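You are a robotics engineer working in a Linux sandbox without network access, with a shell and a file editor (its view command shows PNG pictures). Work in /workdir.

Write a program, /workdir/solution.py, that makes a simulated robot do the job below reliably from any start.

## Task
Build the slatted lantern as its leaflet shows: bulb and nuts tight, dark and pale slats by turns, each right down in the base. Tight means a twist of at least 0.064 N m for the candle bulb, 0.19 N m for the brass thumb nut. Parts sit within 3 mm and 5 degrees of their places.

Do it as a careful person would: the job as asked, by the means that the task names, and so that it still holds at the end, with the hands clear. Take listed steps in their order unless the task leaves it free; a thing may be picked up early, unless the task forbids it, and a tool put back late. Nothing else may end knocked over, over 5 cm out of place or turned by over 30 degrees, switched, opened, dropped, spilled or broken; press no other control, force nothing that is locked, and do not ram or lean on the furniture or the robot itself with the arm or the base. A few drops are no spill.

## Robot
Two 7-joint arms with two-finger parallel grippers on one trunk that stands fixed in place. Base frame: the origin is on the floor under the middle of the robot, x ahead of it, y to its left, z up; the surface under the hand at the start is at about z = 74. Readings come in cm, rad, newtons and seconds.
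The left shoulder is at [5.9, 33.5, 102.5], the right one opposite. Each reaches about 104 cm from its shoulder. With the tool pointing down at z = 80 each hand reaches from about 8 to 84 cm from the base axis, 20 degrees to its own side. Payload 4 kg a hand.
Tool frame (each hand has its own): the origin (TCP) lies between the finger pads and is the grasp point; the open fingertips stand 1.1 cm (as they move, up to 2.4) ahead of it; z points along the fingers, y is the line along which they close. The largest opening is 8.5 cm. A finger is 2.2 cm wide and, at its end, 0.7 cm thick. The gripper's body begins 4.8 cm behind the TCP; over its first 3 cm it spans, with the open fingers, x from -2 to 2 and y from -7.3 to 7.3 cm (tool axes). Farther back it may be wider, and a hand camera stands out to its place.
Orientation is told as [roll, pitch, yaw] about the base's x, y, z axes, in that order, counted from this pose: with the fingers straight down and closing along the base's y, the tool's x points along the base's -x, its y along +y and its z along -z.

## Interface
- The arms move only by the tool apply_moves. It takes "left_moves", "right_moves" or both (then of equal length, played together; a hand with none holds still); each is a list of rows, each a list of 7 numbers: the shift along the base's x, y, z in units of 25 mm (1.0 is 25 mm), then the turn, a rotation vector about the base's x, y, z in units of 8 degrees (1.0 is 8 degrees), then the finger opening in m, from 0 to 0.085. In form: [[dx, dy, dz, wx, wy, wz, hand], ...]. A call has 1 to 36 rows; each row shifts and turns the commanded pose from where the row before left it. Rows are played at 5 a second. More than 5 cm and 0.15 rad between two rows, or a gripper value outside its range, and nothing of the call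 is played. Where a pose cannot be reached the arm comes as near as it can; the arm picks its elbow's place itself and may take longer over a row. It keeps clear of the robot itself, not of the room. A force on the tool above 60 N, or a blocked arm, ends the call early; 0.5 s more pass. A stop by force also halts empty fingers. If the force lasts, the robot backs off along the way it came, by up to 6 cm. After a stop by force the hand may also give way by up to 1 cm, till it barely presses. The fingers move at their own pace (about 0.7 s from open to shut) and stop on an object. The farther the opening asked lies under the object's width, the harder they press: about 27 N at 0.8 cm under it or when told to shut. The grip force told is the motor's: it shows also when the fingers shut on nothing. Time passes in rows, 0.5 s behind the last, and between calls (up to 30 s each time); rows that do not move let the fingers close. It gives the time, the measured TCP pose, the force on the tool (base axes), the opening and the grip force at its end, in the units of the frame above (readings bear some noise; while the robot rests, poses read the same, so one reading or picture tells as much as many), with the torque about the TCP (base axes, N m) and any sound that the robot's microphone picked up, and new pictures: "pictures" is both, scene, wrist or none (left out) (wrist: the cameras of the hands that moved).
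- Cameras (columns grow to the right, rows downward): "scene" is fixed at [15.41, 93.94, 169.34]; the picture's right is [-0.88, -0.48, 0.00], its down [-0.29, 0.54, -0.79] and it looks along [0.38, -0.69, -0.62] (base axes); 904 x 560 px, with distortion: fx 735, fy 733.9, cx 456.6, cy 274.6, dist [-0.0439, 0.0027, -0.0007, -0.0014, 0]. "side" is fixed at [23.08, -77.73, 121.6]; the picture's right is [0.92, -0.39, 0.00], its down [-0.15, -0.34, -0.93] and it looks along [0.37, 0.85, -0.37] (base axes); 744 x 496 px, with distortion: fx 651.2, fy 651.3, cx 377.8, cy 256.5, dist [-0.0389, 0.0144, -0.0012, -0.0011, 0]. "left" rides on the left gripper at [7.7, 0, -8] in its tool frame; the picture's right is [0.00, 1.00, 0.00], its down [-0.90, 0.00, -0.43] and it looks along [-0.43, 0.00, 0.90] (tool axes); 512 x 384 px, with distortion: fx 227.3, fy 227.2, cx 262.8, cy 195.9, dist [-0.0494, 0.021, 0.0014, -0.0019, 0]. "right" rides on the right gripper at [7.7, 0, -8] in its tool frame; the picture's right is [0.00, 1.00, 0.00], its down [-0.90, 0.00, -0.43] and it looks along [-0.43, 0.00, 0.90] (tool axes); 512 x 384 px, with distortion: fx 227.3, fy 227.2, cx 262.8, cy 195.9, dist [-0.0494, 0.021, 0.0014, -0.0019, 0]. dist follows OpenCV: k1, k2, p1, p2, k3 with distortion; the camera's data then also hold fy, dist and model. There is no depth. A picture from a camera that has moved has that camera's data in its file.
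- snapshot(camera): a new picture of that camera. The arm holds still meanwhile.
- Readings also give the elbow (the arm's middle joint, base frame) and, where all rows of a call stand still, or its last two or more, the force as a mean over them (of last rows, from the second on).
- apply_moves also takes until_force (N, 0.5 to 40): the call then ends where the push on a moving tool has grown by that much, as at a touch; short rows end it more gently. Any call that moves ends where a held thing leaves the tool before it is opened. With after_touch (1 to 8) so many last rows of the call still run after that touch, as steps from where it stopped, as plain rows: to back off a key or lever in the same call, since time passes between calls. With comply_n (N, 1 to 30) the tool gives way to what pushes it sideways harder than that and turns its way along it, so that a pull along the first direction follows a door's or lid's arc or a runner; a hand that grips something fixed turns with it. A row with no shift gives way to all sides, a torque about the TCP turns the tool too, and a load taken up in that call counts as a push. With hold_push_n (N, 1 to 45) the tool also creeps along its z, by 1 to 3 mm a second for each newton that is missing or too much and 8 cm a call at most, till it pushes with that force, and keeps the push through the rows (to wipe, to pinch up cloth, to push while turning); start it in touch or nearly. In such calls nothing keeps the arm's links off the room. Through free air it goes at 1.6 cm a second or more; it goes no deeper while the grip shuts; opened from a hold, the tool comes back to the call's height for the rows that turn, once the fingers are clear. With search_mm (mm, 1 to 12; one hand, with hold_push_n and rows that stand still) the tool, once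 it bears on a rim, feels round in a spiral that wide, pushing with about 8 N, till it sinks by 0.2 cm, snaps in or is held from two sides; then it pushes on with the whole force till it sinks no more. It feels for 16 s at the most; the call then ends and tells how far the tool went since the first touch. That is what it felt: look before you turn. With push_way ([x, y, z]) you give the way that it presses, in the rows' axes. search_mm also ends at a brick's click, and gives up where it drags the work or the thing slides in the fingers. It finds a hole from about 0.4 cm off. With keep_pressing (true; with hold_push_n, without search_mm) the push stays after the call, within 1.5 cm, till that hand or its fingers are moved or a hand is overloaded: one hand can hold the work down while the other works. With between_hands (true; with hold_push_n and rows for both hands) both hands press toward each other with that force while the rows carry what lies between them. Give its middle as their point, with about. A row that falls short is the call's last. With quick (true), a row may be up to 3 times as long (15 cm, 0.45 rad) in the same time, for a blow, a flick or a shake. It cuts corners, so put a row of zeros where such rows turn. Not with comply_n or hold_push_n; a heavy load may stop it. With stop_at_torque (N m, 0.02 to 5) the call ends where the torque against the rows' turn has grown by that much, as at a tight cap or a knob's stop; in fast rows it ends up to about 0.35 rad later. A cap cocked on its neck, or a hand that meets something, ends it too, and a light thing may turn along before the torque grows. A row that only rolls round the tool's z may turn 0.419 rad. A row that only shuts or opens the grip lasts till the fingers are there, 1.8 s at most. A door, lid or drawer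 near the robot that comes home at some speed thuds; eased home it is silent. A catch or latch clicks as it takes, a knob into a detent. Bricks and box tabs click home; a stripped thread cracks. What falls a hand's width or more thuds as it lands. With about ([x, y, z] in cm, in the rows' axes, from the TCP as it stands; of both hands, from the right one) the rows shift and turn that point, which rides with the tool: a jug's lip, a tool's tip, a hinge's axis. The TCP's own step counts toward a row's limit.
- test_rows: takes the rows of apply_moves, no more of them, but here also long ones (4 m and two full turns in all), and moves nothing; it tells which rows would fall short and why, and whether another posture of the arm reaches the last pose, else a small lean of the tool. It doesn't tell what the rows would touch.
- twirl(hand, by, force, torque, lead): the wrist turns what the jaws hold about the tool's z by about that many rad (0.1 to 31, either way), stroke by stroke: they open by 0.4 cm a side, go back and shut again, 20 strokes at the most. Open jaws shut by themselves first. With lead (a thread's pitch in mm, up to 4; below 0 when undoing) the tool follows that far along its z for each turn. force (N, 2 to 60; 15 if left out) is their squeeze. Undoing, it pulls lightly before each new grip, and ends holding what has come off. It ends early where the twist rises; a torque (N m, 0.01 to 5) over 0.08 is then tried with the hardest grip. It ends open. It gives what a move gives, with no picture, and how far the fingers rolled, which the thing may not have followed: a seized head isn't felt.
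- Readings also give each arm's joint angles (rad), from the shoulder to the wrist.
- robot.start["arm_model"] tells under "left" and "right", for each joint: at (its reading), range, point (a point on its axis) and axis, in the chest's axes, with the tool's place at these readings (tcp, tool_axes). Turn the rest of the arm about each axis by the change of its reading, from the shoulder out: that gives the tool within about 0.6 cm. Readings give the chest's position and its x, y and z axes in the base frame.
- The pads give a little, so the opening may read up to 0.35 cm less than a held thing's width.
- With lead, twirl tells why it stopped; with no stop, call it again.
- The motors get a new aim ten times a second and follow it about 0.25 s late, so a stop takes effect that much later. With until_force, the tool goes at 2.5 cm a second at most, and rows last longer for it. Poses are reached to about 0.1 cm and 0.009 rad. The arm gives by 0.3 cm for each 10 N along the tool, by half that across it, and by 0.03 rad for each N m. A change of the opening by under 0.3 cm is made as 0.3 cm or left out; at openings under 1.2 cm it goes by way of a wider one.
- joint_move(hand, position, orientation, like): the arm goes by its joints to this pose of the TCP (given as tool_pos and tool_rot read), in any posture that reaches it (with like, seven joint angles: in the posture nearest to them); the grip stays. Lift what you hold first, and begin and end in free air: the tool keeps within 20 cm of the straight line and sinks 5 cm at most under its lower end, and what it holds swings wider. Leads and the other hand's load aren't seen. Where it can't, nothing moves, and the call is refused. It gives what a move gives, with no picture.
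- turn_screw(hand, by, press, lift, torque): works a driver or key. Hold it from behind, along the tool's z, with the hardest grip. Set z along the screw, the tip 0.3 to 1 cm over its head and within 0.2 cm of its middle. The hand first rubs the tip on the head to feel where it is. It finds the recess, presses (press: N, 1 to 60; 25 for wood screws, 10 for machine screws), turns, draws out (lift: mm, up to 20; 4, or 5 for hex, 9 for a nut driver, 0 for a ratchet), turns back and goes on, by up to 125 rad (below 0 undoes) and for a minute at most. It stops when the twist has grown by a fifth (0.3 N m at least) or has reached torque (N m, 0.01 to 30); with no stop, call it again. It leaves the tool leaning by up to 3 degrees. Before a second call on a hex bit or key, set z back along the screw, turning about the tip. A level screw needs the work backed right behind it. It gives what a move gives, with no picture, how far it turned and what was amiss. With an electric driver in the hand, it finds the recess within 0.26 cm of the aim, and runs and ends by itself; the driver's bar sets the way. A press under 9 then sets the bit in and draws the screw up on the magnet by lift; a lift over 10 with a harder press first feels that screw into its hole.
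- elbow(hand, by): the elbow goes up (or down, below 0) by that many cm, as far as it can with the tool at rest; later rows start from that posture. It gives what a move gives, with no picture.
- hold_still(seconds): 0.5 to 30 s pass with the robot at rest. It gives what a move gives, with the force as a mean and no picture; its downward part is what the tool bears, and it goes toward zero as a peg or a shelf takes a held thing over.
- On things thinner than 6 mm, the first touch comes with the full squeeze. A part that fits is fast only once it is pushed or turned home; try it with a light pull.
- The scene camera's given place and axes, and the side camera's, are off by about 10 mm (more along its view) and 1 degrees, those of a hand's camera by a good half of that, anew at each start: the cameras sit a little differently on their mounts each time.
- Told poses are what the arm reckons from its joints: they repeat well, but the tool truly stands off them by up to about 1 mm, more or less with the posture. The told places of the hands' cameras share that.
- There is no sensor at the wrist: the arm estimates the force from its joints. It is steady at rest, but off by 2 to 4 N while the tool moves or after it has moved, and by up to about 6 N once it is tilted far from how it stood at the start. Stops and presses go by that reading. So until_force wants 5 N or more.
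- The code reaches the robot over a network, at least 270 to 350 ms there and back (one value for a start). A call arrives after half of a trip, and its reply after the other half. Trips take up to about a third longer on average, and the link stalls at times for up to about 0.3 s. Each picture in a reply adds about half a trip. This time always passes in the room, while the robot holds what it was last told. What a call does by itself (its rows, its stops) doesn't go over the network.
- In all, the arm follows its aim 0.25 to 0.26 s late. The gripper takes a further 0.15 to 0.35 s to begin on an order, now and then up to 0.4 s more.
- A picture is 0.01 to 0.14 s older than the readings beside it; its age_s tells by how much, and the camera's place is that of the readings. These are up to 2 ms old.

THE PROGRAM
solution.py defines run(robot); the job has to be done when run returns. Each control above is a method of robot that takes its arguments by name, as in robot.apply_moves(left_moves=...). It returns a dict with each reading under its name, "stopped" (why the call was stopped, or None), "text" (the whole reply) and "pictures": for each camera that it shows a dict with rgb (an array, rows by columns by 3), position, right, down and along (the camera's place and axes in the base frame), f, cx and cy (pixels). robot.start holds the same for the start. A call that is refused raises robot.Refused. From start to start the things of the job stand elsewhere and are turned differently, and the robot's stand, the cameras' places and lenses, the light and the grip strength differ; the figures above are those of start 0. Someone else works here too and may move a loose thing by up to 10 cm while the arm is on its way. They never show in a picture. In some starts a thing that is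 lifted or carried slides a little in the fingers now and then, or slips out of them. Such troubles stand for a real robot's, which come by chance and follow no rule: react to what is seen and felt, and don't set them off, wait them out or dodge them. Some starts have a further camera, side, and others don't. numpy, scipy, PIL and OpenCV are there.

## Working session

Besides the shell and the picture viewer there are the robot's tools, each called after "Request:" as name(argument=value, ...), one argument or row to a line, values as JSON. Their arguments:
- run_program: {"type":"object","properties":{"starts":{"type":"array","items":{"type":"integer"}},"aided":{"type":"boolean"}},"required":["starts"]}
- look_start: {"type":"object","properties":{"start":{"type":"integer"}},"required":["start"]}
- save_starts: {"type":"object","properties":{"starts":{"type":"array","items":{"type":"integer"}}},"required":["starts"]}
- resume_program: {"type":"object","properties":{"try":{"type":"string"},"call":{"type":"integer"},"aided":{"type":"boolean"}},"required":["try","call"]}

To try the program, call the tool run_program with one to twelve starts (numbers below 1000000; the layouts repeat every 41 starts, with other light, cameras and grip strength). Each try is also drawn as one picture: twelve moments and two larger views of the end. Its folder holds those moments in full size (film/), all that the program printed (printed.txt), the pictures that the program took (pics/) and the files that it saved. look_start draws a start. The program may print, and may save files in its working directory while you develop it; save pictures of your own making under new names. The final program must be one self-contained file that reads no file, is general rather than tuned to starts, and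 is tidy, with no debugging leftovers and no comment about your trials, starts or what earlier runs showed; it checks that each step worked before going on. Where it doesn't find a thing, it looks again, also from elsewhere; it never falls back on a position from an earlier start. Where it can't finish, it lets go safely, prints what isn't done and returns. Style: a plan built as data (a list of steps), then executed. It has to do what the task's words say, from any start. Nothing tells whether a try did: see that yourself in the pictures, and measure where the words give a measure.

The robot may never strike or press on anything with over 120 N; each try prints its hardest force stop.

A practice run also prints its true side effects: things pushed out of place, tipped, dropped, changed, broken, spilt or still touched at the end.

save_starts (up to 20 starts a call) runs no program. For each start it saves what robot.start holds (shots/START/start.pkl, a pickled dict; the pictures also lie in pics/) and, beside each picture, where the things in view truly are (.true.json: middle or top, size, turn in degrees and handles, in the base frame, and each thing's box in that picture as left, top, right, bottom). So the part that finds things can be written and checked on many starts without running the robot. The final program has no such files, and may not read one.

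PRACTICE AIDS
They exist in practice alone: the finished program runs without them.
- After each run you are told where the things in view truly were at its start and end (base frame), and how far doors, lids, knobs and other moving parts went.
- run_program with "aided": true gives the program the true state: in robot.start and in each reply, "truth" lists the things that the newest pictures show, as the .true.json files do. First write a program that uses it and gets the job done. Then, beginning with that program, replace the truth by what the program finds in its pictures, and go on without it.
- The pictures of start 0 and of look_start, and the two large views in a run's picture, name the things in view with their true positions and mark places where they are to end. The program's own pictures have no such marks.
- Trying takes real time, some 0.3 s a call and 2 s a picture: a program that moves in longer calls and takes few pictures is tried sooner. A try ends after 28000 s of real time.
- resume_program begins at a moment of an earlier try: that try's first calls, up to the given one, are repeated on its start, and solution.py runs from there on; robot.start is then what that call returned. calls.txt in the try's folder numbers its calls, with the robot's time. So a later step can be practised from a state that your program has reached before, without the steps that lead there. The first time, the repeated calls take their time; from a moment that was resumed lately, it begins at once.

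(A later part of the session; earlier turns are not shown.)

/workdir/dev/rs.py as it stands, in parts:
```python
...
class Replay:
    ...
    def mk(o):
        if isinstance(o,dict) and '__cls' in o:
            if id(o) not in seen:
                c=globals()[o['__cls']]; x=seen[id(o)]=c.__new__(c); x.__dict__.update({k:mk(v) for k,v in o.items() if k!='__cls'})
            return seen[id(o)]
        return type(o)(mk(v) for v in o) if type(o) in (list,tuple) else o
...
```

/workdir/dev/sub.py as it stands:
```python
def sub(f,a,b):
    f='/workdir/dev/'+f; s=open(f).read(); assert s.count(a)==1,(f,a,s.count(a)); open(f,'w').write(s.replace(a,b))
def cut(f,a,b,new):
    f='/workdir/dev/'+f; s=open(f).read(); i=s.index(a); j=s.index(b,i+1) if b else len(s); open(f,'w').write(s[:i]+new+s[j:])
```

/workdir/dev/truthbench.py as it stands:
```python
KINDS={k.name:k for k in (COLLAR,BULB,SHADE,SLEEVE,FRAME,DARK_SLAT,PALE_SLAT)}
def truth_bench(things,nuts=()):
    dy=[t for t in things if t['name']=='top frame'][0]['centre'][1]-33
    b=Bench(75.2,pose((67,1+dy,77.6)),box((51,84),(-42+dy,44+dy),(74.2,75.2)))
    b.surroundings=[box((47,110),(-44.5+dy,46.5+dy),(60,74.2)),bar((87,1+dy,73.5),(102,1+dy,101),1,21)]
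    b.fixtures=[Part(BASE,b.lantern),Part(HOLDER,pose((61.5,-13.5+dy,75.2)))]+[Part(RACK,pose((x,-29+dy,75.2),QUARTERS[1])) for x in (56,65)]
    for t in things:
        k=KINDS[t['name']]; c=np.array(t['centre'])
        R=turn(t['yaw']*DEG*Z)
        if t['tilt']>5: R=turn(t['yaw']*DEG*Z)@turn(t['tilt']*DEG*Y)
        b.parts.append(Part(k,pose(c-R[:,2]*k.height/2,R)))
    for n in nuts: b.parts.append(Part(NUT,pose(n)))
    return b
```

Request:
run_program(
  starts=[125,138,83,85],
)

```text
start 125: the program ran to its end; ended at 2536 s after 1089 calls; force stops 0; side effects: none; picture: runs/021_start125/film.png
truly, at the start (base frame, cm): brass collar middle [51.8, 38.6, 75.9], turned 6.0 degrees; opal shade middle [58.3, 18.8, 80.7], turned -147.0 degrees; top frame middle [72.5, 38.0, 76.9], turned -90.0 degrees; corner sleeve middle [58.5, 45.0, 81.7], turned -90.0 degrees; corner sleeve middle [58.5, 39.5, 81.7], turned -90.0 degrees; corner sleeve middle [58.5, 34.0, 81.7], turned -90.0 degrees; corner sleeve middle [58.5, 28.5, 81.7], turned -90.0 degrees; dark slat middle [56.0, -16.3, 84.4], turned 0.0 degrees; pale slat middle [65.0, -21.3, 84.4], turned 0.0 degrees; dark slat middle [56.0, -26.3, 84.4], turned 0.0 degrees; pale slat middle [56.0, -21.3, 84.4], turned 0.0 degrees; dark slat middle [65.0, -31.3, 84.4], turned 0.0 degrees; pale slat middle [65.0, -16.3, 84.4], turned 0.0 degrees; dark slat middle [65.0, -26.3, 84.4], turned 0.0 degrees; pale slat middle [56.0, -31.3, 84.4], turned 0.0 degrees; candle bulb middle [65.7, -10.8, 77.0], turned 173.0 degrees
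truly, at the end (base frame, cm): brass collar middle [67.0, 5.9, 78.3], turned -26.0 degrees; opal shade middle [67.0, 5.9, 83.4], turned -145.0 degrees; top frame middle [67.0, 6.0, 91.1], turned -179.0 degrees; corner sleeve middle [61.2, 0.1, 84.1], turned -133.0 degrees; corner sleeve middle [61.1, 11.6, 84.1], turned -95.0 degrees; corner sleeve middle [72.9, 0.1, 84.1], turned -117.0 degrees; corner sleeve middle [72.7, 11.8, 84.1], turned -103.0 degrees; dark slat middle [72.8, 4.1, 85.0], turned -89.0 degrees; pale slat middle [65.1, 11.8, 85.0], turned 1.0 degrees; dark slat middle [65.1, 0.1, 85.0], turned 0.0 degrees; pale slat middle [68.9, 0.2, 85.0], turned 1.0 degrees; dark slat middle [61.2, 7.8, 85.0], turned 91.0 degrees; pale slat middle [72.8, 7.9, 85.0], turned 91.0 degrees; dark slat middle [68.8, 11.8, 85.0], turned 1.0 degrees; pale slat middle [61.2, 4.0, 85.0], turned 91.0 degrees; candle bulb middle [67.0, 5.9, 83.0], turned 29.0 degrees
find the parts: not found: brass collar
nut onto the near left rod: the right arm stopped: the arm fell short
nut onto the near left rod: the right arm stopped: the arm fell short
nut onto the near right rod: the left arm stopped: stopped in row 6 (left hand): the held thing left the tool; the commanded pose is now the measured one
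nut onto the near right rod: the left arm stopped: the arm fell short
dark slat into the right side: the right arm stopped: stopped in row 4 (right hand): the held thing left the tool; the commanded pose is now the measured one
pale slat into the far side: the pale slat does not go into its place
The lantern is built.
END call 1089 t=2536.1 real 5350 pics 371

start 138: the program ran to its end; ended at 2930 s after 1030 calls; force stops 1, the hardest at 60 N; side effects: none; picture: runs/021_start138/film.png
truly, at the start (base frame, cm): brass collar middle [72.9, 19.2, 75.9], turned 87.0 degrees; opal shade middle [51.9, 13.7, 80.7], turned -4.0 degrees; top frame middle [72.5, 33.0, 76.9], turned -90.0 degrees; corner sleeve middle [58.5, 40.0, 81.7], turned -90.0 degrees; corner sleeve middle [58.5, 34.5, 81.7], turned -90.0 degrees; corner sleeve middle [58.5, 29.0, 81.7], turned -90.0 degrees; corner sleeve middle [58.5, 23.5, 81.7], turned -90.0 degrees; dark slat middle [56.0, -21.3, 84.4], turned 0.0 degrees; pale slat middle [65.0, -26.3, 84.4], turned 0.0 degrees; dark slat middle [56.0, -31.3, 84.4], turned 0.0 degrees; pale slat middle [56.0, -26.3, 84.4], turned 0.0 degrees; dark slat middle [65.0, -36.3, 84.4], turned 0.0 degrees; pale slat middle [65.0, -21.3, 84.4], turned 0.0 degrees; dark slat middle [65.0, -31.3, 84.4], turned 0.0 degrees; pale slat middle [56.0, -36.3, 84.4], turned 0.0 degrees; candle bulb middle [61.5, -13.5, 79.8], turned -90.0 degrees
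truly, at the end (base frame, cm): brass collar middle [67.0, 1.1, 78.3], turned 56.0 degrees; opal shade middle [67.0, 1.0, 83.4], turned -5.0 degrees; top frame middle [66.9, 0.9, 91.1], turned -90.0 degrees; corner sleeve middle [61.1, -4.8, 84.1], turned -106.0 degrees; corner sleeve middle [61.2, 6.8, 84.1], turned -104.0 degrees; corner sleeve middle [72.7, -4.8, 84.1], turned -126.0 degrees; corner sleeve middle [72.8, 6.7, 84.1], turned -99.0 degrees; dark slat middle [56.0, -21.2, 84.4], turned 0.0 degrees; pale slat middle [65.0, -26.2, 84.4], turned 0.0 degrees; dark slat middle [56.0, -31.2, 84.4], turned 0.0 degrees; pale slat middle [56.0, -26.2, 84.4], turned 0.0 degrees; dark slat middle [65.0, -36.2, 84.4], turned 0.0 degrees; pale slat middle [65.0, -21.2, 84.4], turned 0.0 degrees; dark slat middle [65.0, -31.2, 84.4], turned 0.0 degrees; pale slat middle [56.0, -36.2, 84.4], turned 0.0 degrees; candle bulb middle [66.9, 1.0, 83.0], turned -71.0 degrees
nut onto the near right rod: no thumb nut can be taken to its place
nut onto the near right rod: the left arm stopped: stopped in row 4 (left hand): the held thing left the tool; the commanded pose is now the measured one
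nut onto the near right rod: no thumb nut can be taken to its place
nut onto the near right rod: no thumb nut can be taken to its place
nut onto the near right rod: the left arm stopped: stopped in row 10 (left hand): the held thing left the tool; the commanded pose is now the measured one
nut onto the near right rod: the left arm stopped: stopped in row 4 (left hand): the held thing left the tool; the commanded pose is now the measured one
nut onto the near right rod: the thumb nut slipped out of the left hand
nut onto the near right rod: the left arm stopped: stopped in row 1 (left hand): the held thing left the tool; the commanded pose is now the measured one
hands clear: there is no free way for the left hand
Not done: nut onto the near right rod; screw the near right nut tight; dark slat into the far side; dark slat into the left side; dark slat into the right side;
END call 1030 t=2929.6 real 5262 pics 364

start 83: the program ran to its end; ended at 2259 s after 883 calls; force stops 0; side effects: none; picture: runs/021_start83/film.png
truly, at the start (base frame, cm): brass collar middle [51.3, 28.5, 75.9], turned 101.0 degrees; opal shade middle [65.5, 20.3, 80.7], turned 101.0 degrees; top frame middle [72.5, 33.0, 76.9], turned -90.0 degrees; corner sleeve middle [58.5, 40.0, 81.7], turned -90.0 degrees; corner sleeve middle [58.5, 34.5, 81.7], turned -90.0 degrees; corner sleeve middle [58.5, 29.0, 81.7], turned -90.0 degrees; corner sleeve middle [58.5, 23.5, 81.7], turned -90.0 degrees; dark slat middle [56.0, -21.3, 84.4], turned 0.0 degrees; pale slat middle [65.0, -26.3, 84.4], turned 0.0 degrees; dark slat middle [56.0, -31.3, 84.4], turned 0.0 degrees; pale slat middle [56.0, -26.3, 84.4], turned 0.0 degrees; dark slat middle [65.0, -36.3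, 84.4], turned 0.0 degrees; pale slat middle [65.0, -21.3, 84.4], turned 0.0 degrees; dark slat middle [65.0, -31.3, 84.4], turned 0.0 degrees; pale slat middle [56.0, -36.3, 84.4], turned 0.0 degrees; candle bulb middle [64.4, -17.2, 77.0], turned 17.0 degrees
truly, at the end (base frame, cm): brass collar middle [67.0, 0.9, 78.3], turned 101.0 degrees; opal shade middle [67.0, 0.8, 83.4], turned 84.0 degrees; top frame middle [67.0, 1.0, 91.1], turned -90.0 degrees; corner sleeve middle [61.3, -4.8, 84.1], turned -108.0 degrees; corner sleeve middle [61.2, 6.8, 84.1], turned -100.0 degrees; corner sleeve middle [72.9, -4.9, 84.1], turned -120.0 degrees; corner sleeve middle [72.9, 6.7, 84.1], turned -90.0 degrees; dark slat middle [68.9, 6.8, 85.0], turned 1.0 degrees; pale slat middle [65.2, 6.8, 85.0], turned 1.0 degrees; dark slat middle [65.1, -4.8, 85.0], turned 1.0 degrees; pale slat middle [68.9, -4.8, 85.0], turned 1.0 degrees; dark slat middle [61.2, 2.9, 85.0], turned 91.0 degrees; pale slat middle [72.8, 2.9, 85.0], turned 89.0 degrees; dark slat middle [72.8, -0.9, 85.0], turned 90.0 degrees; pale slat middle [61.2, -0.9, 85.0], turned 91.0 degrees; candle bulb middle [67.0, 1.0, 83.0], turned 24.0 degrees
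collar over the socket: the brass collar is not where it was
collar over the socket: the left arm stopped: the arm fell short
nut onto the near left rod: the right arm stopped: the arm fell short
nut onto the near left rod: the right arm stopped: the arm fell short
nut onto the near left rod: the right arm stopped: the arm fell short
nut onto the near left rod: the right arm stopped: the arm fell short
The lantern is built.
END call 883 t=2259.1 real 4756 pics 253

start 85: the program ran to its end; ended at 926 s after 424 calls; force stops 0; side effects: ln nut2 is still touched; picture: runs/021_start85/film.png
truly, at the start (base frame, cm): brass collar middle [76.0, 17.0, 75.9], turned -90.0 degrees; opal shade middle [66.5, 18.3, 80.7], turned -47.0 degrees; top frame middle [72.5, 33.0, 76.9], turned -90.0 degrees; corner sleeve middle [58.5, 40.0, 81.7], turned -90.0 degrees; corner sleeve middle [58.5, 34.5, 81.7], turned -90.0 degrees; corner sleeve middle [58.5, 29.0, 81.7], turned -90.0 degrees; corner sleeve middle [58.5, 23.5, 81.7], turned -90.0 degrees; dark slat middle [56.0, -21.3, 84.4], turned 0.0 degrees; pale slat middle [65.0, -26.3, 84.4], turned 0.0 degrees; dark slat middle [56.0, -31.3, 84.4], turned 0.0 degrees; pale slat middle [56.0, -26.3, 84.4], turned 0.0 degrees; dark slat middle [65.0, -36.3, 84.4], turned 0.0 degrees; pale slat middle [65.0, -21.3, 84.4], turned 0.0 degrees; dark slat middle [65.0, -31.3, 84.4], turned 0.0 degrees; pale slat middle [56.0, -36.3, 84.4], turned 0.0 degrees; candle bulb middle [66.2, -14.3, 77.0], turned -62.0 degrees
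truly, at the end (base frame, cm): brass collar middle [73.6, 4.5, 79.1], turned -147.0 degrees; opal shade middle [73.7, 4.5, 84.2], turned -88.0 degrees; top frame middle [73.6, 4.5, 91.9], turned -114.0 degrees; corner sleeve middle [65.9, 1.5, 84.9], turned -120.0 degrees; corner sleeve middle [70.7, 12.1, 84.9], turned -118.0 degrees; corner sleeve middle [76.6, -3.2, 84.9], turned -173.0 degrees; corner sleeve middle [81.2, 7.5, 84.9], turned -122.0 degrees; dark slat middle [56.0, -21.3, 84.4], turned 0.0 degrees; pale slat middle [65.0, -26.3, 84.4], turned 0.0 degrees; dark slat middle [56.0, -31.3, 84.4], turned 0.0 degrees; pale slat middle [56.0, -26.3, 84.4], turned 0.0 degrees; dark slat middle [65.0, -36.3, 84.4], turned 0.0 degrees; pale slat middle [65.0, -21.3, 84.4], turned 0.0 degrees; dark slat middle [65.0, -31.3, 84.4], turned 0.0 degrees; pale slat middle [56.0, -36.3, 84.4], turned 0.0 degrees; candle bulb middle [73.6, 4.5, 83.8], turned 76.0 degrees
nut onto the far left rod: the thumb nut is not seen in its place
nut onto the far left rod: the left arm stopped: the arm fell short
nut onto the far left rod: there is no place to set the thumb nut down
nut onto the far left rod: there is no place to set the thumb nut down
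nut onto the far left rod: there is no place to set the thumb nut down
nut onto the far left rod: there is no place to set the thumb nut down
nut onto the far left rod: there is no place to set the thumb nut down
nut onto the far left rod: there is no place to set the thumb nut down
let go: there is no place to set the thumb nut down
let go: there is no place to set the thumb nut down
let go: there is no place to set the thumb nut down
let go: there is no place to set the thumb nut down
let go: there is no place to set the thumb nut down
let go: the left arm stopped: the arm fell short
let go: the left arm stopped: the arm fell short
let go: the left arm stopped: the arm fell short
Not done: nut onto the far left rod; screw the far left nut tight; nut onto the far right rod; screw the far right nut tight; nut onto the near left rod; screw 
END call 424 t=925.8 real 1908 pics 157
```

```bash
cd /workdir/dev; cat lg mv.sh; ./lg 021_start85 10 11 | cut -c1-260 | head -70
```

```text
#!/bin/bash
# lg RUN FROMSTEP [TOSTEP]: compact log
sed -n "/^STEP $2 /,/^STEP ${3:-99} /p" /workdir/runs/$1/log.txt | grep -v "^      " | sed -E 's/ cpu [0-9.]+//; s/\| brass collar.*//; s/ agr [0-9.]+//; s/ tilt [0-9.]+//; s/corner |thumb |brass |candle |opal |top //; s/\[ +/[/g; s/ +\]/]/g; s/  +/ /g; s/ held .* open/ open/' | cut -c1-190
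#!/bin/bash
# mv.sh RUN FROM TO : compact moves
awk -v a=$2 -v b=$3 '$1>=a && $1<=b' /workdir/runs/$1/moves.txt | sed -E 's/apply_moves/am/; s/\[ +/[/g; s/ +\]/]/g; s/  +/ /g; s/ q \[[^]]*\]//; s/stop_at_torque/sat/; s/until_force/uf/; s/; the commanded.*//; s/ \((left|right) hand\)//; s/, / /g' | cut -c1-${W:-200}
STEP 10 call 275 t=651.5 real 1153: nut onto the far left rod
 pick 275 left [53.38 24.05 77.88] yaw 15 lean 15 open 4.2 cost 0.24
 sight 277 l nut: [53.91 24.23 75.15] ax [0. 0.] hd 0.0 moved [0.12 0.06 0.] 0.0deg merit 0.79 seen 1.00
 sight 279 l nut: [54.09 24.31 75.16] ax [0.1 0.] hd 0.0 moved [0.17 0.09 0.01] 0.1deg merit 0.75 seen 1.00
 sight 285 l nut: [72.86 6.83 95.12] ax [0.3 0.2] hd 0.2 moved [0. 0.01 0.06] 0.5deg merit 0.77 seen 1.00
 watch 287 [68.94 -7.98 105.68] yaw 75 lean 35
 sight 290 lr nut: [72.67 6.84 92.9] ax [1.5 0.6] hd 0.3 moved [-0.1 -0.02 -0.1] 1.3deg merit 0.74 seen 1.16 | top frame off [0.07 -0.02 0.02] -0.3
 steer 292 x2 miss [-0.04 0. -0.05] ax [0.48 0.61] tool [72.29 6.8 95.59] yaw 0 lean 16
 lower 293 short 0.41 miss [-0.05 0.] f [-0.6 1. 1.5] op 2.52 TOUCH
 sight 295 lr nut: [72.85 6.76 92.5] ax [-0.1 0.8] hd 0.1 moved [0.1 -0.03 0.08] 0.7deg merit 0.75 seen 1.18 | top frame off [0.05 -0.04 0.02] -0.3
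 steer 296 x1 miss [-0.05 -0.04 0.08] ax [-0.23 0.77] tool [72.17 6.79 95.64] yaw 0 lean 16
 lower 297 short 0.29 miss [-0.02 -0.11] f [-1.7 0.5 6.2] op 2.4 
 sight 299 lr nut: [73.04 6.69 92.4] ax [-10.6 0.5] hd 0.1 moved [0.26 0.01 0.1] 10.0deg merit 0.28 seen 1.23 | top frame off [0.03 -0.04 0.01] -0.3
 lower 301 short -0.33 miss [-0.59 -0.74] f [-0.5 0. -0.3] op 2.36 
 sight 303 lr nut: [72.15 6.04 91.63] ax [-12.9 0.4] hd -0.0 moved [-0.05 -0.01 -0.04] 2.1deg merit 0.17 seen 1.23 | top frame off [0.04 -0. 0.01] -0.3
 sight 307 lr nut: [72.67 6.9 91.84] ax [-0.1 0.1] hd -0.1 moved [-0.12 0.11 -0.17] 0.2deg merit 0.09 seen 1.65 | top frame off [0.09 -0.01 0.02] -0.3
nut onto the far left rod: the nut is not seen in its place
 RECOVER 307
 survey lantern [66.99 0.99 77.55] ax [0. 0.] hd -0.0
 pick 334 left [57.98 14.27 77.88] yaw -15 lean 15 open 4.2 cost 0.27
 sight 336 l nut: [58.52 14.16 75.15] ax [0. 0.] hd 0.0 moved [0.13 -0. 0.] 0.0deg merit 0.78 seen 1.00
 sight 338 l nut: [58.71 14.15 75.16] ax [0.1 -0.] hd 0.0 moved [0.18 -0.01 0.01] 0.1deg merit 0.75 seen 1.00
 sight 344 l nut: [72.84 6.75 95.08] ax [-0.1 0.1] hd -0.3 moved [0.09 -0.03 0.17] 0.2deg merit 0.76 seen 1.00
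 watch 346 [68.82 -7.78 105.75] yaw 75 lean 34
 sight 349 lr nut: [72.69 6.78 93.01] ax [1.6 0.1] hd 0.3 moved [-0.16 0.01 -0.21] 2.0deg merit 0.71 seen 1.16 | top frame off [0.05 -0.01 0.02] -0.3
 steer 350 x1 miss [-0.05 -0.01 0.16] ax [0.15 0.33] tool [72.27 6.81 95.76] yaw 0 lean 17
 lower 351 short 0.98 miss [0.03 -0.03] f [-0.9 -0.3 -0.7] op 2.56 TOUCH
 sight 353 lr nut: [72.79 6.77 93.03] ax [2.1 0.1] hd 0.4 moved [-0.03 0.01 0.04] 2.2deg merit 0.72 seen 1.13 | top frame off [0.05 -0.02 0.02] -0.3
 steer 354 x1 miss [-0.01 -0.01 0.18] ax [0.31 -0.02] tool [72.25 6.78 95.72] yaw 0 lean 19
 lower 355 short 1.04 miss [0.11 0.04] f [-0.3 0.8 -0.4] op 2.56 TOUCH
 sight 357 lr nut: [73.02 6.79 93.22] ax [0.1 0.2] hd 0.4 moved [0.12 -0.04 0.17] 0.3deg merit 0.60 seen 1.15 | top frame off [0.02 -0.03 0.01] -0.3
 lower 359 short 0.49 miss [0.11 -0.44] f [-3.3 1.6 7.7] op 2.56 
 sight 361 lr nut: [72.8 6.41 92.45] ax [1.4 -0.7] hd 0.6 moved [-0.11 0.07 -0.05] 1.9deg merit 0.67 seen 1.18 | top frame off [-0.06 -0.01 0.01] -0.5
 steer 366 x5 miss [0.09 -0.01 0.01] ax [0.52 -0.81] tool [72.37 6.72 95.4] yaw 0 lean 21
 lower 367 short 0.45 miss [0.18 -0.04] f [-2.5 1.4 6.7] op 2.56 
 sight 369 lr nut: [72.93 6.71 92.43] ax [0.6 -0.5] hd 0.5 moved [-0.05 -0.03 -0.02] 0.8deg merit 0.52 seen 1.18 | top frame off [-0.05 -0. 0.02] -0.5
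 lower 371 short -0.25 miss [0. -0.08] f [0.1 1.2 6.4] op 2.36 
 sight 373 lr nut: [72.92 6.71 92.47] ax [0.8 -0.1] hd 2.7 moved [0.13 0. 0.71] 0.4deg merit 0.18 seen 1.11 | top frame off [-0.05 -0.03 -0.] -0.2
 steer 378 x5 miss [-0.03 -0.17 0.01] ax [1.61 -0.21] tool [71.94 6.56 94.72] yaw 3 lean 20
 lower 379 short 0.48 miss [0.08 0.1] f [0.7 2. 2.3] op 2.36 
 sight 381 lr nut: [72.91 6.85 92.41] ax [1.1 0.4] hd 3.1 moved [0.03 -0.04 -0.07] 0.2deg merit 0.20 seen 1.11 | top frame off [-0.06 0.02 0.] 0.2
 lower 383 short 0.34 miss [-0.01 0.1] f [-3.3 0.8 15.3] op 2.36 
 sight 385 lr nut: [72.77 6.9 92.22] ax [1.7 0.4] hd 4.9 moved [-0.02 0.02 -0.13] 1.5deg merit 0.24 seen 1.10 | top frame off [-0.06 0.01 0.01] 0.3
nut onto the far left rod: the left arm stopped: the arm fell short
 RECOVER 389
nut onto the far left rod: there is no place to set the nut down
 RECOVER 393
 SOUND 395 heard: thud
nut onto the far left rod: there is no place to set the nut down
 RECOVER 396
nut onto the far left rod: there is no place to set the nut down
 RECOVER 399
nut onto the far left rod: there is no place to set the nut down
 RECOVER 402
nut onto the far left rod: there is no place to set the nut down
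 RECOVER 405
nut onto the far left rod: there is no place to set the nut down
STEP 11 call 408 t=904.5 real 1880: let go
```

View /workdir/runs/021_start85/film.png

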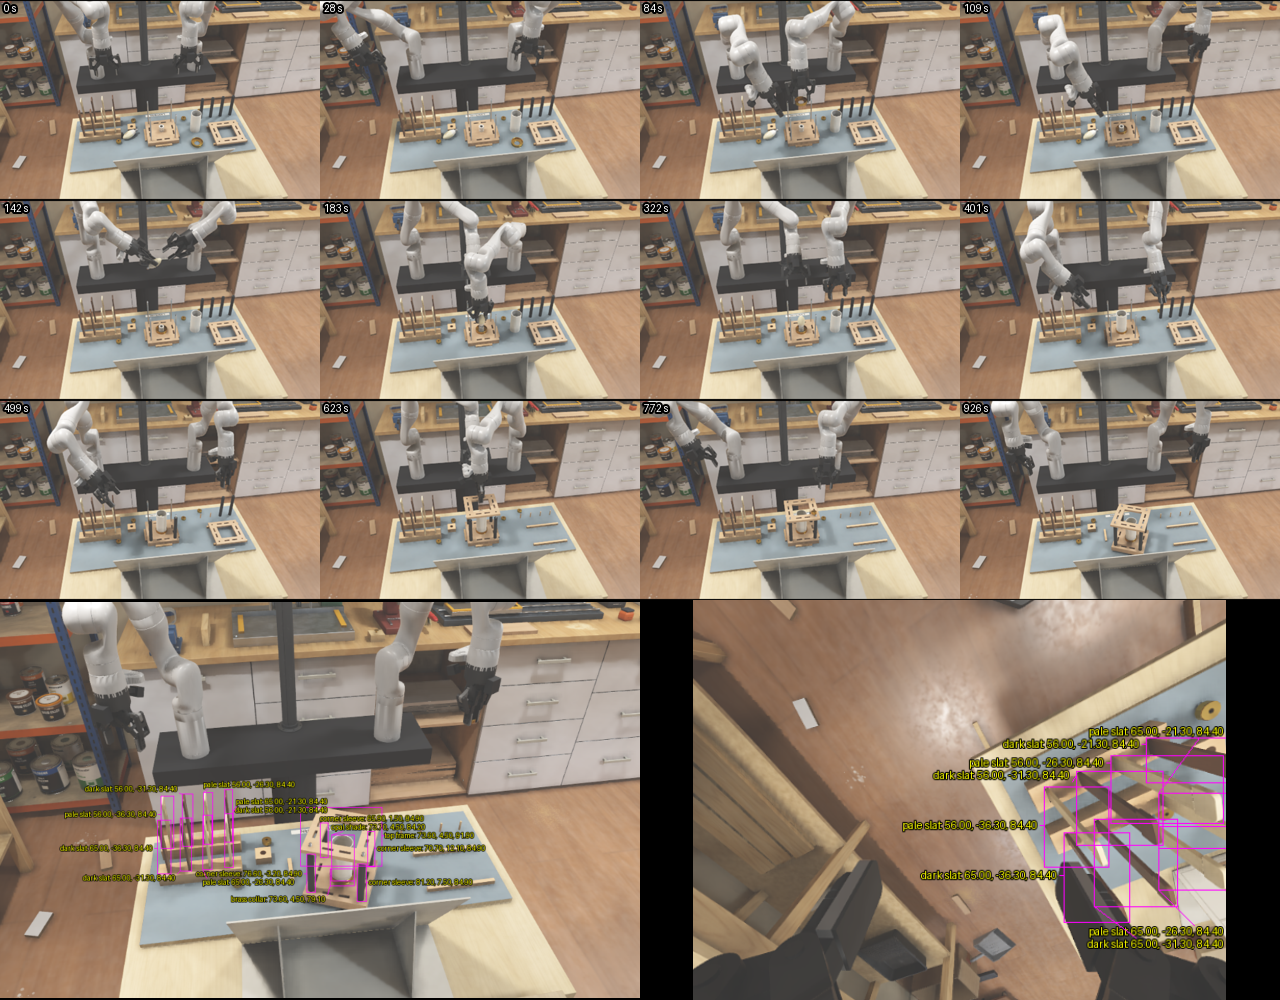

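```bash
cd /workdir/dev; W=250 ./mv.sh 021_start85 286 307; echo; W=250 ./mv.sh 021_start85 347 396; cat sk.py
```

```text
286 t=679.5 am r 24 [60.51 -15.53 105.13] yaw -146 lean 27 f [1.4 2.4 -2.4] tq [-0.3 0.19 0.12] op 8.48 sq 0.0 
287 t=684.9 am r 23 [68.94 -7.98 105.68] yaw 75 lean 35 f [2.2 0.9 -1.6] tq [-0.06 0.37 0.18] op 8.48 sq 0.0 
288 t=686.3 am l 3 [72.25 6.85 95.69] yaw 0 lean 15 f [-0.9 -0.1 -0.2] tq [0.11 -0.13 0.33] op 2.52 sq 22.0 
289 snap left 115
290 snap right 116
291 t=688.5 am l 1 [72.39 6.72 95.73] yaw 0 lean 15 f [-0.7 0.2 -1.8] tq [0.0 -0.07 0.21] op 2.52 sq 22.7 
292 t=689.6 am l 1 [72.29 6.8 95.59] yaw 0 lean 16 f [-0.7 0.0 -1.7] tq [0.05 -0.1 0.08] op 2.52 sq 22.9 
293 t=691.7 am l 6 {'uf': 8} [72.28 6.8 95.2] yaw 0 lean 16 f [-0.6 1.0 1.5] tq [0.02 0.1 0.16] op 2.52 sq 21.7 stopped in row 6: the force on the tool changed by as much as was asked
294 snap left 117
295 snap right 118
296 t=693.9 am l 1 [72.17 6.79 95.64] yaw 0 lean 16 f [-0.2 -0.2 -1.3] tq [0.06 0.0 0.05] op 2.52 sq 22.7 
297 t=695.9 am l 6 {'uf': 11} [72.19 6.72 95.] yaw 0 lean 17 f [-1.7 0.5 6.2] tq [-0.05 0.1 0.12] op 2.4 sq 18.7 
298 snap left 119
299 snap right 120
300 t=703.0 am l 2 {'hold_push_n': 10 'search_mm': 4 'push_way': [0 0 -1]} [71.34 6.08 94.27] yaw -0 lean 17 f [-0.6 -0.2 0.2] tq [0.01 0.03 0.11] op 2.36 sq 23.6 the left tool went since the first touch: [-0.85 -0.67 -0.74] | stopped in row 2: it sa
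301 t=703.9 am l 1 {'uf': 11} [71.34 6.08 94.27] yaw -0 lean 17 f [-0.5 0.0 -0.3] tq [0.03 0.06 0.1] op 2.36 sq 23.2 
302 snap left 121
303 snap right 122
304 t=706.5 am l 1 [71.34 6.07 94.27] yaw -0 lean 17 f [-0.5 0.1 -0.5] tq [0.05 0.07 0.09] op 3.28 sq 0.1 
305 t=707.8 am l 2 [71.38 6.01 97.54] yaw -0 lean 17 f [-0.5 -0.3 -1.3] tq [-0.05 -0.06 -0.06] op 3.28 sq 0.1 
306 snap left 123
307 snap right 124

347 t=796.4 am l 3 [72.29 6.8 95.76] yaw 0 lean 15 f [0.4 0.0 1.4] tq [-0.05 0.05 0.14] op 2.56 sq 22.9 
348 snap left 142
349 snap right 143
350 t=798.6 am l 1 [72.27 6.81 95.76] yaw 0 lean 17 f [-0.8 0.5 3.6] tq [0.0 0.04 0.08] op 2.56 sq 22.9 
351 t=800.5 am l 7 {'uf': 8} [72.34 6.78 95.72] yaw 0 lean 17 f [-0.9 -0.3 -0.7] tq [-0.06 0.08 0.06] op 2.56 sq 22.7 stopped in row 6: the force on the tool changed by as much as was asked
352 snap left 144
353 snap right 145
354 t=802.8 am l 1 [72.25 6.78 95.72] yaw 0 lean 19 f [-0.9 0.9 1.0] tq [-0.15 0.05 -0.03] op 2.56 sq 22.5 
355 t=805.0 am l 7 {'uf': 11} [72.34 6.84 95.72] yaw 1 lean 19 f [-0.3 0.8 -0.4] tq [-0.11 0.1 -0.08] op 2.56 sq 22.7 stopped in row 7: the force on the tool changed by as much as was asked
356 snap left 146
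357 snap right 147
358 t=811.9 am l 2 {'hold_push_n': 10 'search_mm': 4 'push_way': [0 0 -1]} [72.15 6.42 95.08] yaw 0 lean 19 f [-0.7 0.5 0.0] tq [0.1 0.01 -0.06] op 2.56 sq 22.9 the left tool went since the first touch: [-0.16 -0.36 -0.65] | stopped in row 2: it sank
359 t=813.7 am l 5 {'uf': 11} [72.21 6.36 94.99] yaw 0 lean 20 f [-3.3 1.6 7.7] tq [0.16 -0.02 -0.05] op 2.56 sq 22.2 
360 snap left 148
361 snap right 149
362 t=815.9 am l 1 [72.24 6.5 94.98] yaw 0 lean 20 f [-1.4 -1.9 4.0] tq [-0.06 0.01 -0.12] op 2.56 sq 22.0 
363 t=816.9 am l 1 [72.31 7.01 95.01] yaw 0 lean 21 f [0.1 -0.4 0.1] tq [0.03 0.17 -0.03] op 2.56 sq 22.3 
364 t=817.9 am l 1 [72.22 6.7 95.4] yaw 0 lean 21 f [0.6 0.6 -2.0] tq [0.01 0.23 -0.11] op 2.56 sq 22.2 
365 t=818.9 am l 1 [72.37 6.71 95.38] yaw 0 lean 21 f [1.0 0.5 -1.5] tq [-0.01 0.23 -0.13] op 2.56 sq 22.6 
366 t=819.9 am l 1 [72.37 6.72 95.4] yaw 0 lean 21 f [0.8 0.4 -1.6] tq [0.03 0.22 -0.11] op 2.56 sq 21.3 
367 t=821.8 am l 6 {'uf': 11} [72.31 6.69 94.98] yaw 0 lean 21 f [-2.5 1.4 6.7] tq [-0.02 0.15 0.02] op 2.56 sq 22.3 
368 snap left 150
369 snap right 151
370 t=840.0 am l 2 {'hold_push_n': 10 'search_mm': 4 'push_way': [0 0 -1]} [72.19 6.66 94.31] yaw 3 lean 21 f [0.1 1.0 6.3] tq [-0.08 0.13 -0.05] op 2.36 sq 23.3 the left tool went since the first touch: [-0.16 -0.01 -0.66]
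371 t=841.2 am l 2 {'uf': 11} [72.19 6.66 94.31] yaw 3 lean 21 f [0.1 1.2 6.4] tq [-0.1 0.15 -0.05] op 2.36 sq 23.3 
372 snap left 152
373 snap right 153
374 t=843.5 am l 1 [72.15 6.71 94.31] yaw 3 lean 21 f [4.4 -1.3 2.4] tq [-0.02 0.07 -0.06] op 2.36 sq 22.8 
375 t=844.5 am l 1 [71.97 6.8 94.33] yaw 3 lean 21 f [4.6 -0.8 -1.8] tq [-0.01 -0.16 -0.05] op 2.36 sq 23.3 
376 t=845.5 am l 1 [71.83 6.81 94.44] yaw 3 lean 21 f [2.2 0.2 -4.9] tq [-0.09 -0.2 -0.1] op 2.36 sq 23.0 
377 t=846.5 am l 1 [71.73 6.62 94.66] yaw 2 lean 21 f [-0.6 0.5 -7.4] tq [0.01 -0.01 -0.14] op 2.36 sq 23.1 
378 t=847.5 am l 1 [71.94 6.56 94.72] yaw 3 lean 20 f [-2.6 -0.9 -8.7] tq [0.06 0.24 -0.14] op 2.36 sq 23.4 
379 t=849.5 am l 6 {'uf': 11} [72.15 6.85 94.33] yaw 3 lean 21 f [0.7 2.0 2.3] tq [0.02 0.12 -0.04] op 2.36 sq 22.5 
380 snap left 154
381 snap right 155
382 t=868.0 am l 2 {'hold_push_n': 10 'search_mm': 4 'push_way': [0 0 -1]} [71.99 6.86 94.26] yaw 5 lean 22 f [-0.5 -1.4 7.2] tq [0.01 0.11 0.0] op 2.36 sq 22.8 the left tool went since the first touch: [-0.16 0.01 -0.06]
383 t=869.6 am l 4 {'uf': 11} [72. 6.86 94.25] yaw 5 lean 22 f [-3.3 0.8 15.3] tq [0.07 0.25 -0.04] op 2.36 sq 23.4 
384 snap left 156
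385 snap right 157
386 t=871.8 am l 1 [71.98 6.86 94.25] yaw 5 lean 23 f [-1.3 -0.5 9.3] tq [-0.02 0.36 0.04] op 2.36 sq 23.0 
387 t=872.8 am l 1 [71.98 6.86 94.25] yaw 5 lean 23 f [1.4 -2.6 2.0] tq [-0.05 0.23 0.04] op 2.36 sq 22.9 
388 t=873.8 am l 1 [71.98 6.87 94.26] yaw 5 lean 23 f [3.3 -3.4 -4.6] tq [-0.11 0.14 0.03] op 2.36 sq 23.1 
389 t=874.8 am l 1 [71.83 6.87 94.41] yaw 5 lean 22 f [-0.2 -2.8 -8.8] tq [-0.13 0.18 -0.03] op 2.36 sq 22.8 
390 t=876.0 am l 2 [71.91 7.26 98.01] yaw 5 lean 22 f [-0.1 0.9 -8.6] tq [0.26 -0.01 -0.07] op 2.36 sq 23.1 
391 t=877.1 am r 1 [68.82 -7.74 107.72] yaw 75 lean 34 f [3.7 -0.2 -2.6] tq [0.28 0.49 0.45] op 8.48 sq 0.0 
392 t=881.8 am r 19 [56.61 -26.39 105.27] yaw -154 lean 17 f [0.1 2.0 -1.3] tq [-0.25 0.22 0.04] op 8.48 sq 0.1 
393 t=886.3 am r 18 [45.16 -44. 102.88] yaw -30 lean 0 f [0.8 1.4 -2.7] tq [-0.24 0.26 0.2] op 8.48 sq 0.0 
394 t=887.6 am l 1 [71.99 7.15 100.99] yaw 5 lean 23 f [-1.0 -0.6 -0.4] tq [0.15 0.04 -0.03] op 2.36 sq 22.9 
395 t=888.6 am r 1 [45.15 -44.03 104.94] yaw -30 lean 0 f [0.5 0.6 -1.7] tq [-0.09 0.19 -0.01] op 8.48 sq 0.0 heard: thud
396 t=889.6 am r 1 [44.99 -43.91 102.97] yaw -30 lean 0 f [1.6 0.8 -0.8] tq [-0.21 0.28 0.14] op 8.48 sq 0.1 
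# replay of take_stock
exec(open('/workdir/dev/rs.py').read().split("if __name__")[0])
def load_raw(f,r=None):
    class U(pickle.Unpickler):
        def persistent_load(s,p): return KINDS_[p[1]] if p[0]=='kind' else r
    raw=U(open(f,'rb')).load(); seen={}
    def mk(o):
        if isinstance(o,dict) and '__cls' in o:
            if id(o) not in seen:
                c=globals()[o['__cls']]; x=seen[id(o)]=c.__new__(c); x.__dict__.update({k:mk(v) for k,v in o.items() if k!='__cls'})
            return seen[id(o)]
        return type(o)(mk(v) for v in o) if type(o) in (list,tuple) else o
    return {k:mk(v) for k,v in raw.items()}
def stock(run,n):
    d=load_raw(f'/workdir/runs/{run}/stock_{n:04d}.pkl'); N=len(d['places']); r=Replay(run,0); fs=r.files[d['pic']-N:d['pic']]
    fs=[f for f in fs if 'left' in f]+[f for f in fs if 'right' in f]; V=[]
    for f,p,s in zip(fs,d['places'],d['screens']):
        v=loadview(f); v.place=p; v.screens=s; v.white=d['cell'].arms['right' in f].white; V.append(v)
    return d['cell'],V,d['hints']
def stocks(run): return sorted(int(f[-8:-4]) for f in glob.glob(f'/workdir/runs/{run}/stock_*.pkl'))
def crops(V,point,half=7,size=200,items=(),solids=()):
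    ims=[]
    for v in V:
        c=v.project(np.array([point]))[0]
        if not ((c>0)&(c<v.size)).all(): continue
        w=half*v.focal[0]/length(v.eye-point); lo=np.round(c-w).astype(int); W=int(2*w); z=size/W
        im=Image.fromarray(v.rgb).crop((*lo,*(lo+W))).resize((size,size),Image.BICUBIC); dr=ImageDraw.Draw(im)
        for kind,place in items:
            t=Trace(kind,place,v,solids)
            if len(t.points):
                for p in (t.laid(place)[1]+.5-lo)*z: dr.rectangle([p[0]-.4,p[1]-.4,p[0]+.4,p[1]+.4],fill=(255,0,0))
        ims.append(im)
    return ims
```

```bash
cd /workdir/dev; cat rs.py; grep -n "def sheet" -A12 off.py; grep -E "^(300|358|370|382) " ../runs/021_start85/moves.txt | cut -c280-700
```

```text
# replay of a sight call: python rs.py RUN CALL
exec(open('/workdir/dev/off.py').read())
_d=open('/workdir/dev/dbg.py').read()
exec(_d[_d.index("def pdesc"):_d.index("def extra")]); exec(_d[_d.index("KINDS_ ="):_d.index("class Pk")]); exec(_d[_d.index("def load_cell"):_d.index("def wrapf")])
class Replay:
    def __init__(s,run,pic):
        s.files=sorted(glob.glob(f'/workdir/runs/{run}/pics/*.png'),key=lambda f:int(os.path.basename(f).split('_')[0])); s.files=[f for f in s.files if not os.path.basename(f).startswith('000')]; s.pic=pic; s.shown=[]
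    def snapshot(s,camera):
        f=s.files[s.pic]; s.pic+=1; assert camera in f,(f,camera); s.shown.append(f)
        d=json.load(open(f.replace('.png','.json'))); d['rgb']=np.array(Image.open(f).convert('RGB')); return {'pictures':{camera:d}}
def load_sight(run,n):
    r=Replay(run,0); d=load_sight_raw(run,n,r); r.pic=d['pic']; return d
def load_sight_raw(run,n,r):
    class U(pickle.Unpickler):
        def persistent_load(s,p): return KINDS_[p[1]] if p[0]=='kind' else r
    raw=U(open(f'/workdir/runs/{run}/sight_{n:03d}.pkl','rb')).load(); seen={}
    def mk(o):
        if isinstance(o,dict) and '__cls' in o:
            if id(o) not in seen:
                c=globals()[o['__cls']]; x=seen[id(o)]=c.__new__(c); x.__dict__.update({k:mk(v) for k,v in o.items() if k!='__cls'})
            return seen[id(o)]
        return type(o)(mk(v) for v in o) if type(o) in (list,tuple) else o
    return {k:mk(v) for k,v in raw.items()}
def replay(run,n):
    d=load_sight(run,n); c=d['cell']; arms=[a for a in c.arms if a.side in d['arms']]; was=d['part'].place
    body=c.sight(d['part'],arms,*d['args'],**d['kw']); return c,d['part'],body,was
def sights(run): return sorted(int(f[-7:-4]) for f in glob.glob(f'/workdir/runs/{run}/sight_*.pkl'))
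def prev(run,n): return max(k for k in sights(run) if k<n)
if __name__=='__main__':
    ims=[]
    for a in sys.argv[1:]:
        run,n=a.split(':'); c,part,body,was=replay(run,prev(run,int(n)))
        print(a,part.kind.name,pdesc(part.place),'merit %.2f agr %.2f seen %.2f'%(body.merit(),body.agreement,body.seen),c.robot.shown)
        for v in body.views:
            W=int(os.environ.get('W',512)); c0=v.project(carry(part.place,(0,0,float(os.environ.get('H',part.kind.height/2))))) if W<512 else v.size/2
            lo=np.round(c0-(W/2,W*3/8)).astype(int); S=int(os.environ.get('S',512)); z=S/W
            im=Image.fromarray(v.rgb).crop((*lo,lo[0]+W,lo[1]+W*3//4)).resize((S,S*3//4),Image.BICUBIC); dr=ImageDraw.Draw(im); t=Trace(part.kind,part.place,v,body.solids)
            if len(t.points):
                for p in (t.laid(part.place)[1]+.5-lo)*z: dr.rectangle([p[0]-.5,p[1]-.5,p[0]+.5,p[1]+.5],fill=(255,0,0))
            dr.text((3,3),a,fill=(255,255,0)); ims.append(im)
    sheet(ims,'rs.png',int(os.environ.get('C',2)))
38:def sheet(ims,out,cols):
39-    ims=[i for i in ims if i is not None]
40-    w=max(i.width for i in ims);h=max(i.height for i in ims)
41-    W=Image.new('RGB',(cols*w,((len(ims)+cols-1)//cols)*h))
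42-    for k,i in enumerate(ims):W.paste(i,((k%cols)*w,(k//cols)*h))
43-    W.save('/workdir/v/'+out)
44-def desc(T):
45-    s,y=swing_and_yaw(T[:3,:3]); return f'{T[:3,3].round(1)} yaw {y/DEG:.0f} lean {length(s)/DEG:.0f}'
46-RUNS=[f'006_start{s}' for s in (0,6,19,22)]+[f'013_start{s}' for s in (42,43,48,51,52,54,62,66,74,76,80,81)]
47-def truth_of_run(run):
48-    return things(int(run.split('start')[1]))
49-T81=[('brass collar',(51.7,32.1,75.9),0,0),('opal shade',(67.2,20.1,80.7),0,0),('candle bulb',(65.7,-14.3,77.0),71,98)]
50-_things=things
.67, -0.74] | stopped in row 2 (left hand): it sank and bears again, or is held from two sides; the commanded pose is now the measured one
6, -0.65] | stopped in row 2 (left hand): it sank and bears again, or is held from two sides; the commanded pose is now the measured one
01, -0.66]
, -0.06]
```

```bash
cd /workdir/dev; export OMP_NUM_THREADS=1; python - <<'EOF'
from sub import *
fixs="    out={k:mk(v) for k,v in raw.items()}; b=out['cell'].bench\n    if b is not None and 'stands' not in b.__dict__: b.stands, b.surroundings = b.surroundings[2:], b.surroundings[:2]\n    return out\n"
sub('rs.py',"    return {k:mk(v) for k,v in raw.items()}\n",fixs)
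sub('sk.py',"    return {k:mk(v) for k,v in raw.items()}\n",fixs)
EOF
R=021_start85; W=90 S=320 C=4 python rs.py $R:290 $R:295 $R:299 $R:303 $R:349 $R:357 $R:361 $R:373 | cut -c1-150
```

```text
021_start85:290 thumb nut [72.67  6.84 92.9 ] ax [1.5 0.6] tilt 1.6 hd 0.3 merit 0.74 agr 0.74 seen 1.16 ['/workdir/runs/021_start85/pics/326_left.png
021_start85:295 thumb nut [72.85  6.76 92.5 ] ax [-0.1  0.8] tilt 0.8 hd 0.1 merit 0.75 agr 0.75 seen 1.18 ['/workdir/runs/021_start85/pics/331_left.p
021_start85:299 thumb nut [73.04  6.69 92.4 ] ax [-10.6   0.5] tilt 10.6 hd 0.1 merit 0.28 agr 0.71 seen 1.23 ['/workdir/runs/021_start85/pics/336_lef
021_start85:303 thumb nut [72.15  6.04 91.63] ax [-12.9   0.4] tilt 12.9 hd -0.0 merit 0.17 agr 0.73 seen 1.23 ['/workdir/runs/021_start85/pics/340_le
021_start85:349 thumb nut [72.69  6.78 93.01] ax [1.6 0.1] tilt 1.6 hd 0.3 merit 0.71 agr 0.71 seen 1.16 ['/workdir/runs/021_start85/pics/388_left.png
021_start85:357 thumb nut [73.02  6.79 93.22] ax [0.1 0.2] tilt 0.3 hd 0.4 merit 0.60 agr 0.70 seen 1.15 ['/workdir/runs/021_start85/pics/396_left.png
021_start85:361 thumb nut [72.8   6.41 92.45] ax [ 1.4 -0.7] tilt 1.6 hd 0.6 merit 0.67 agr 0.69 seen 1.18 ['/workdir/runs/021_start85/pics/401_left.p
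021_start85:373 thumb nut [72.92  6.71 92.47] ax [ 0.8 -0.1] tilt 0.8 hd 2.7 merit 0.18 agr 0.70 seen 1.11 ['/workdir/runs/021_start85/pics/413_left.p
```

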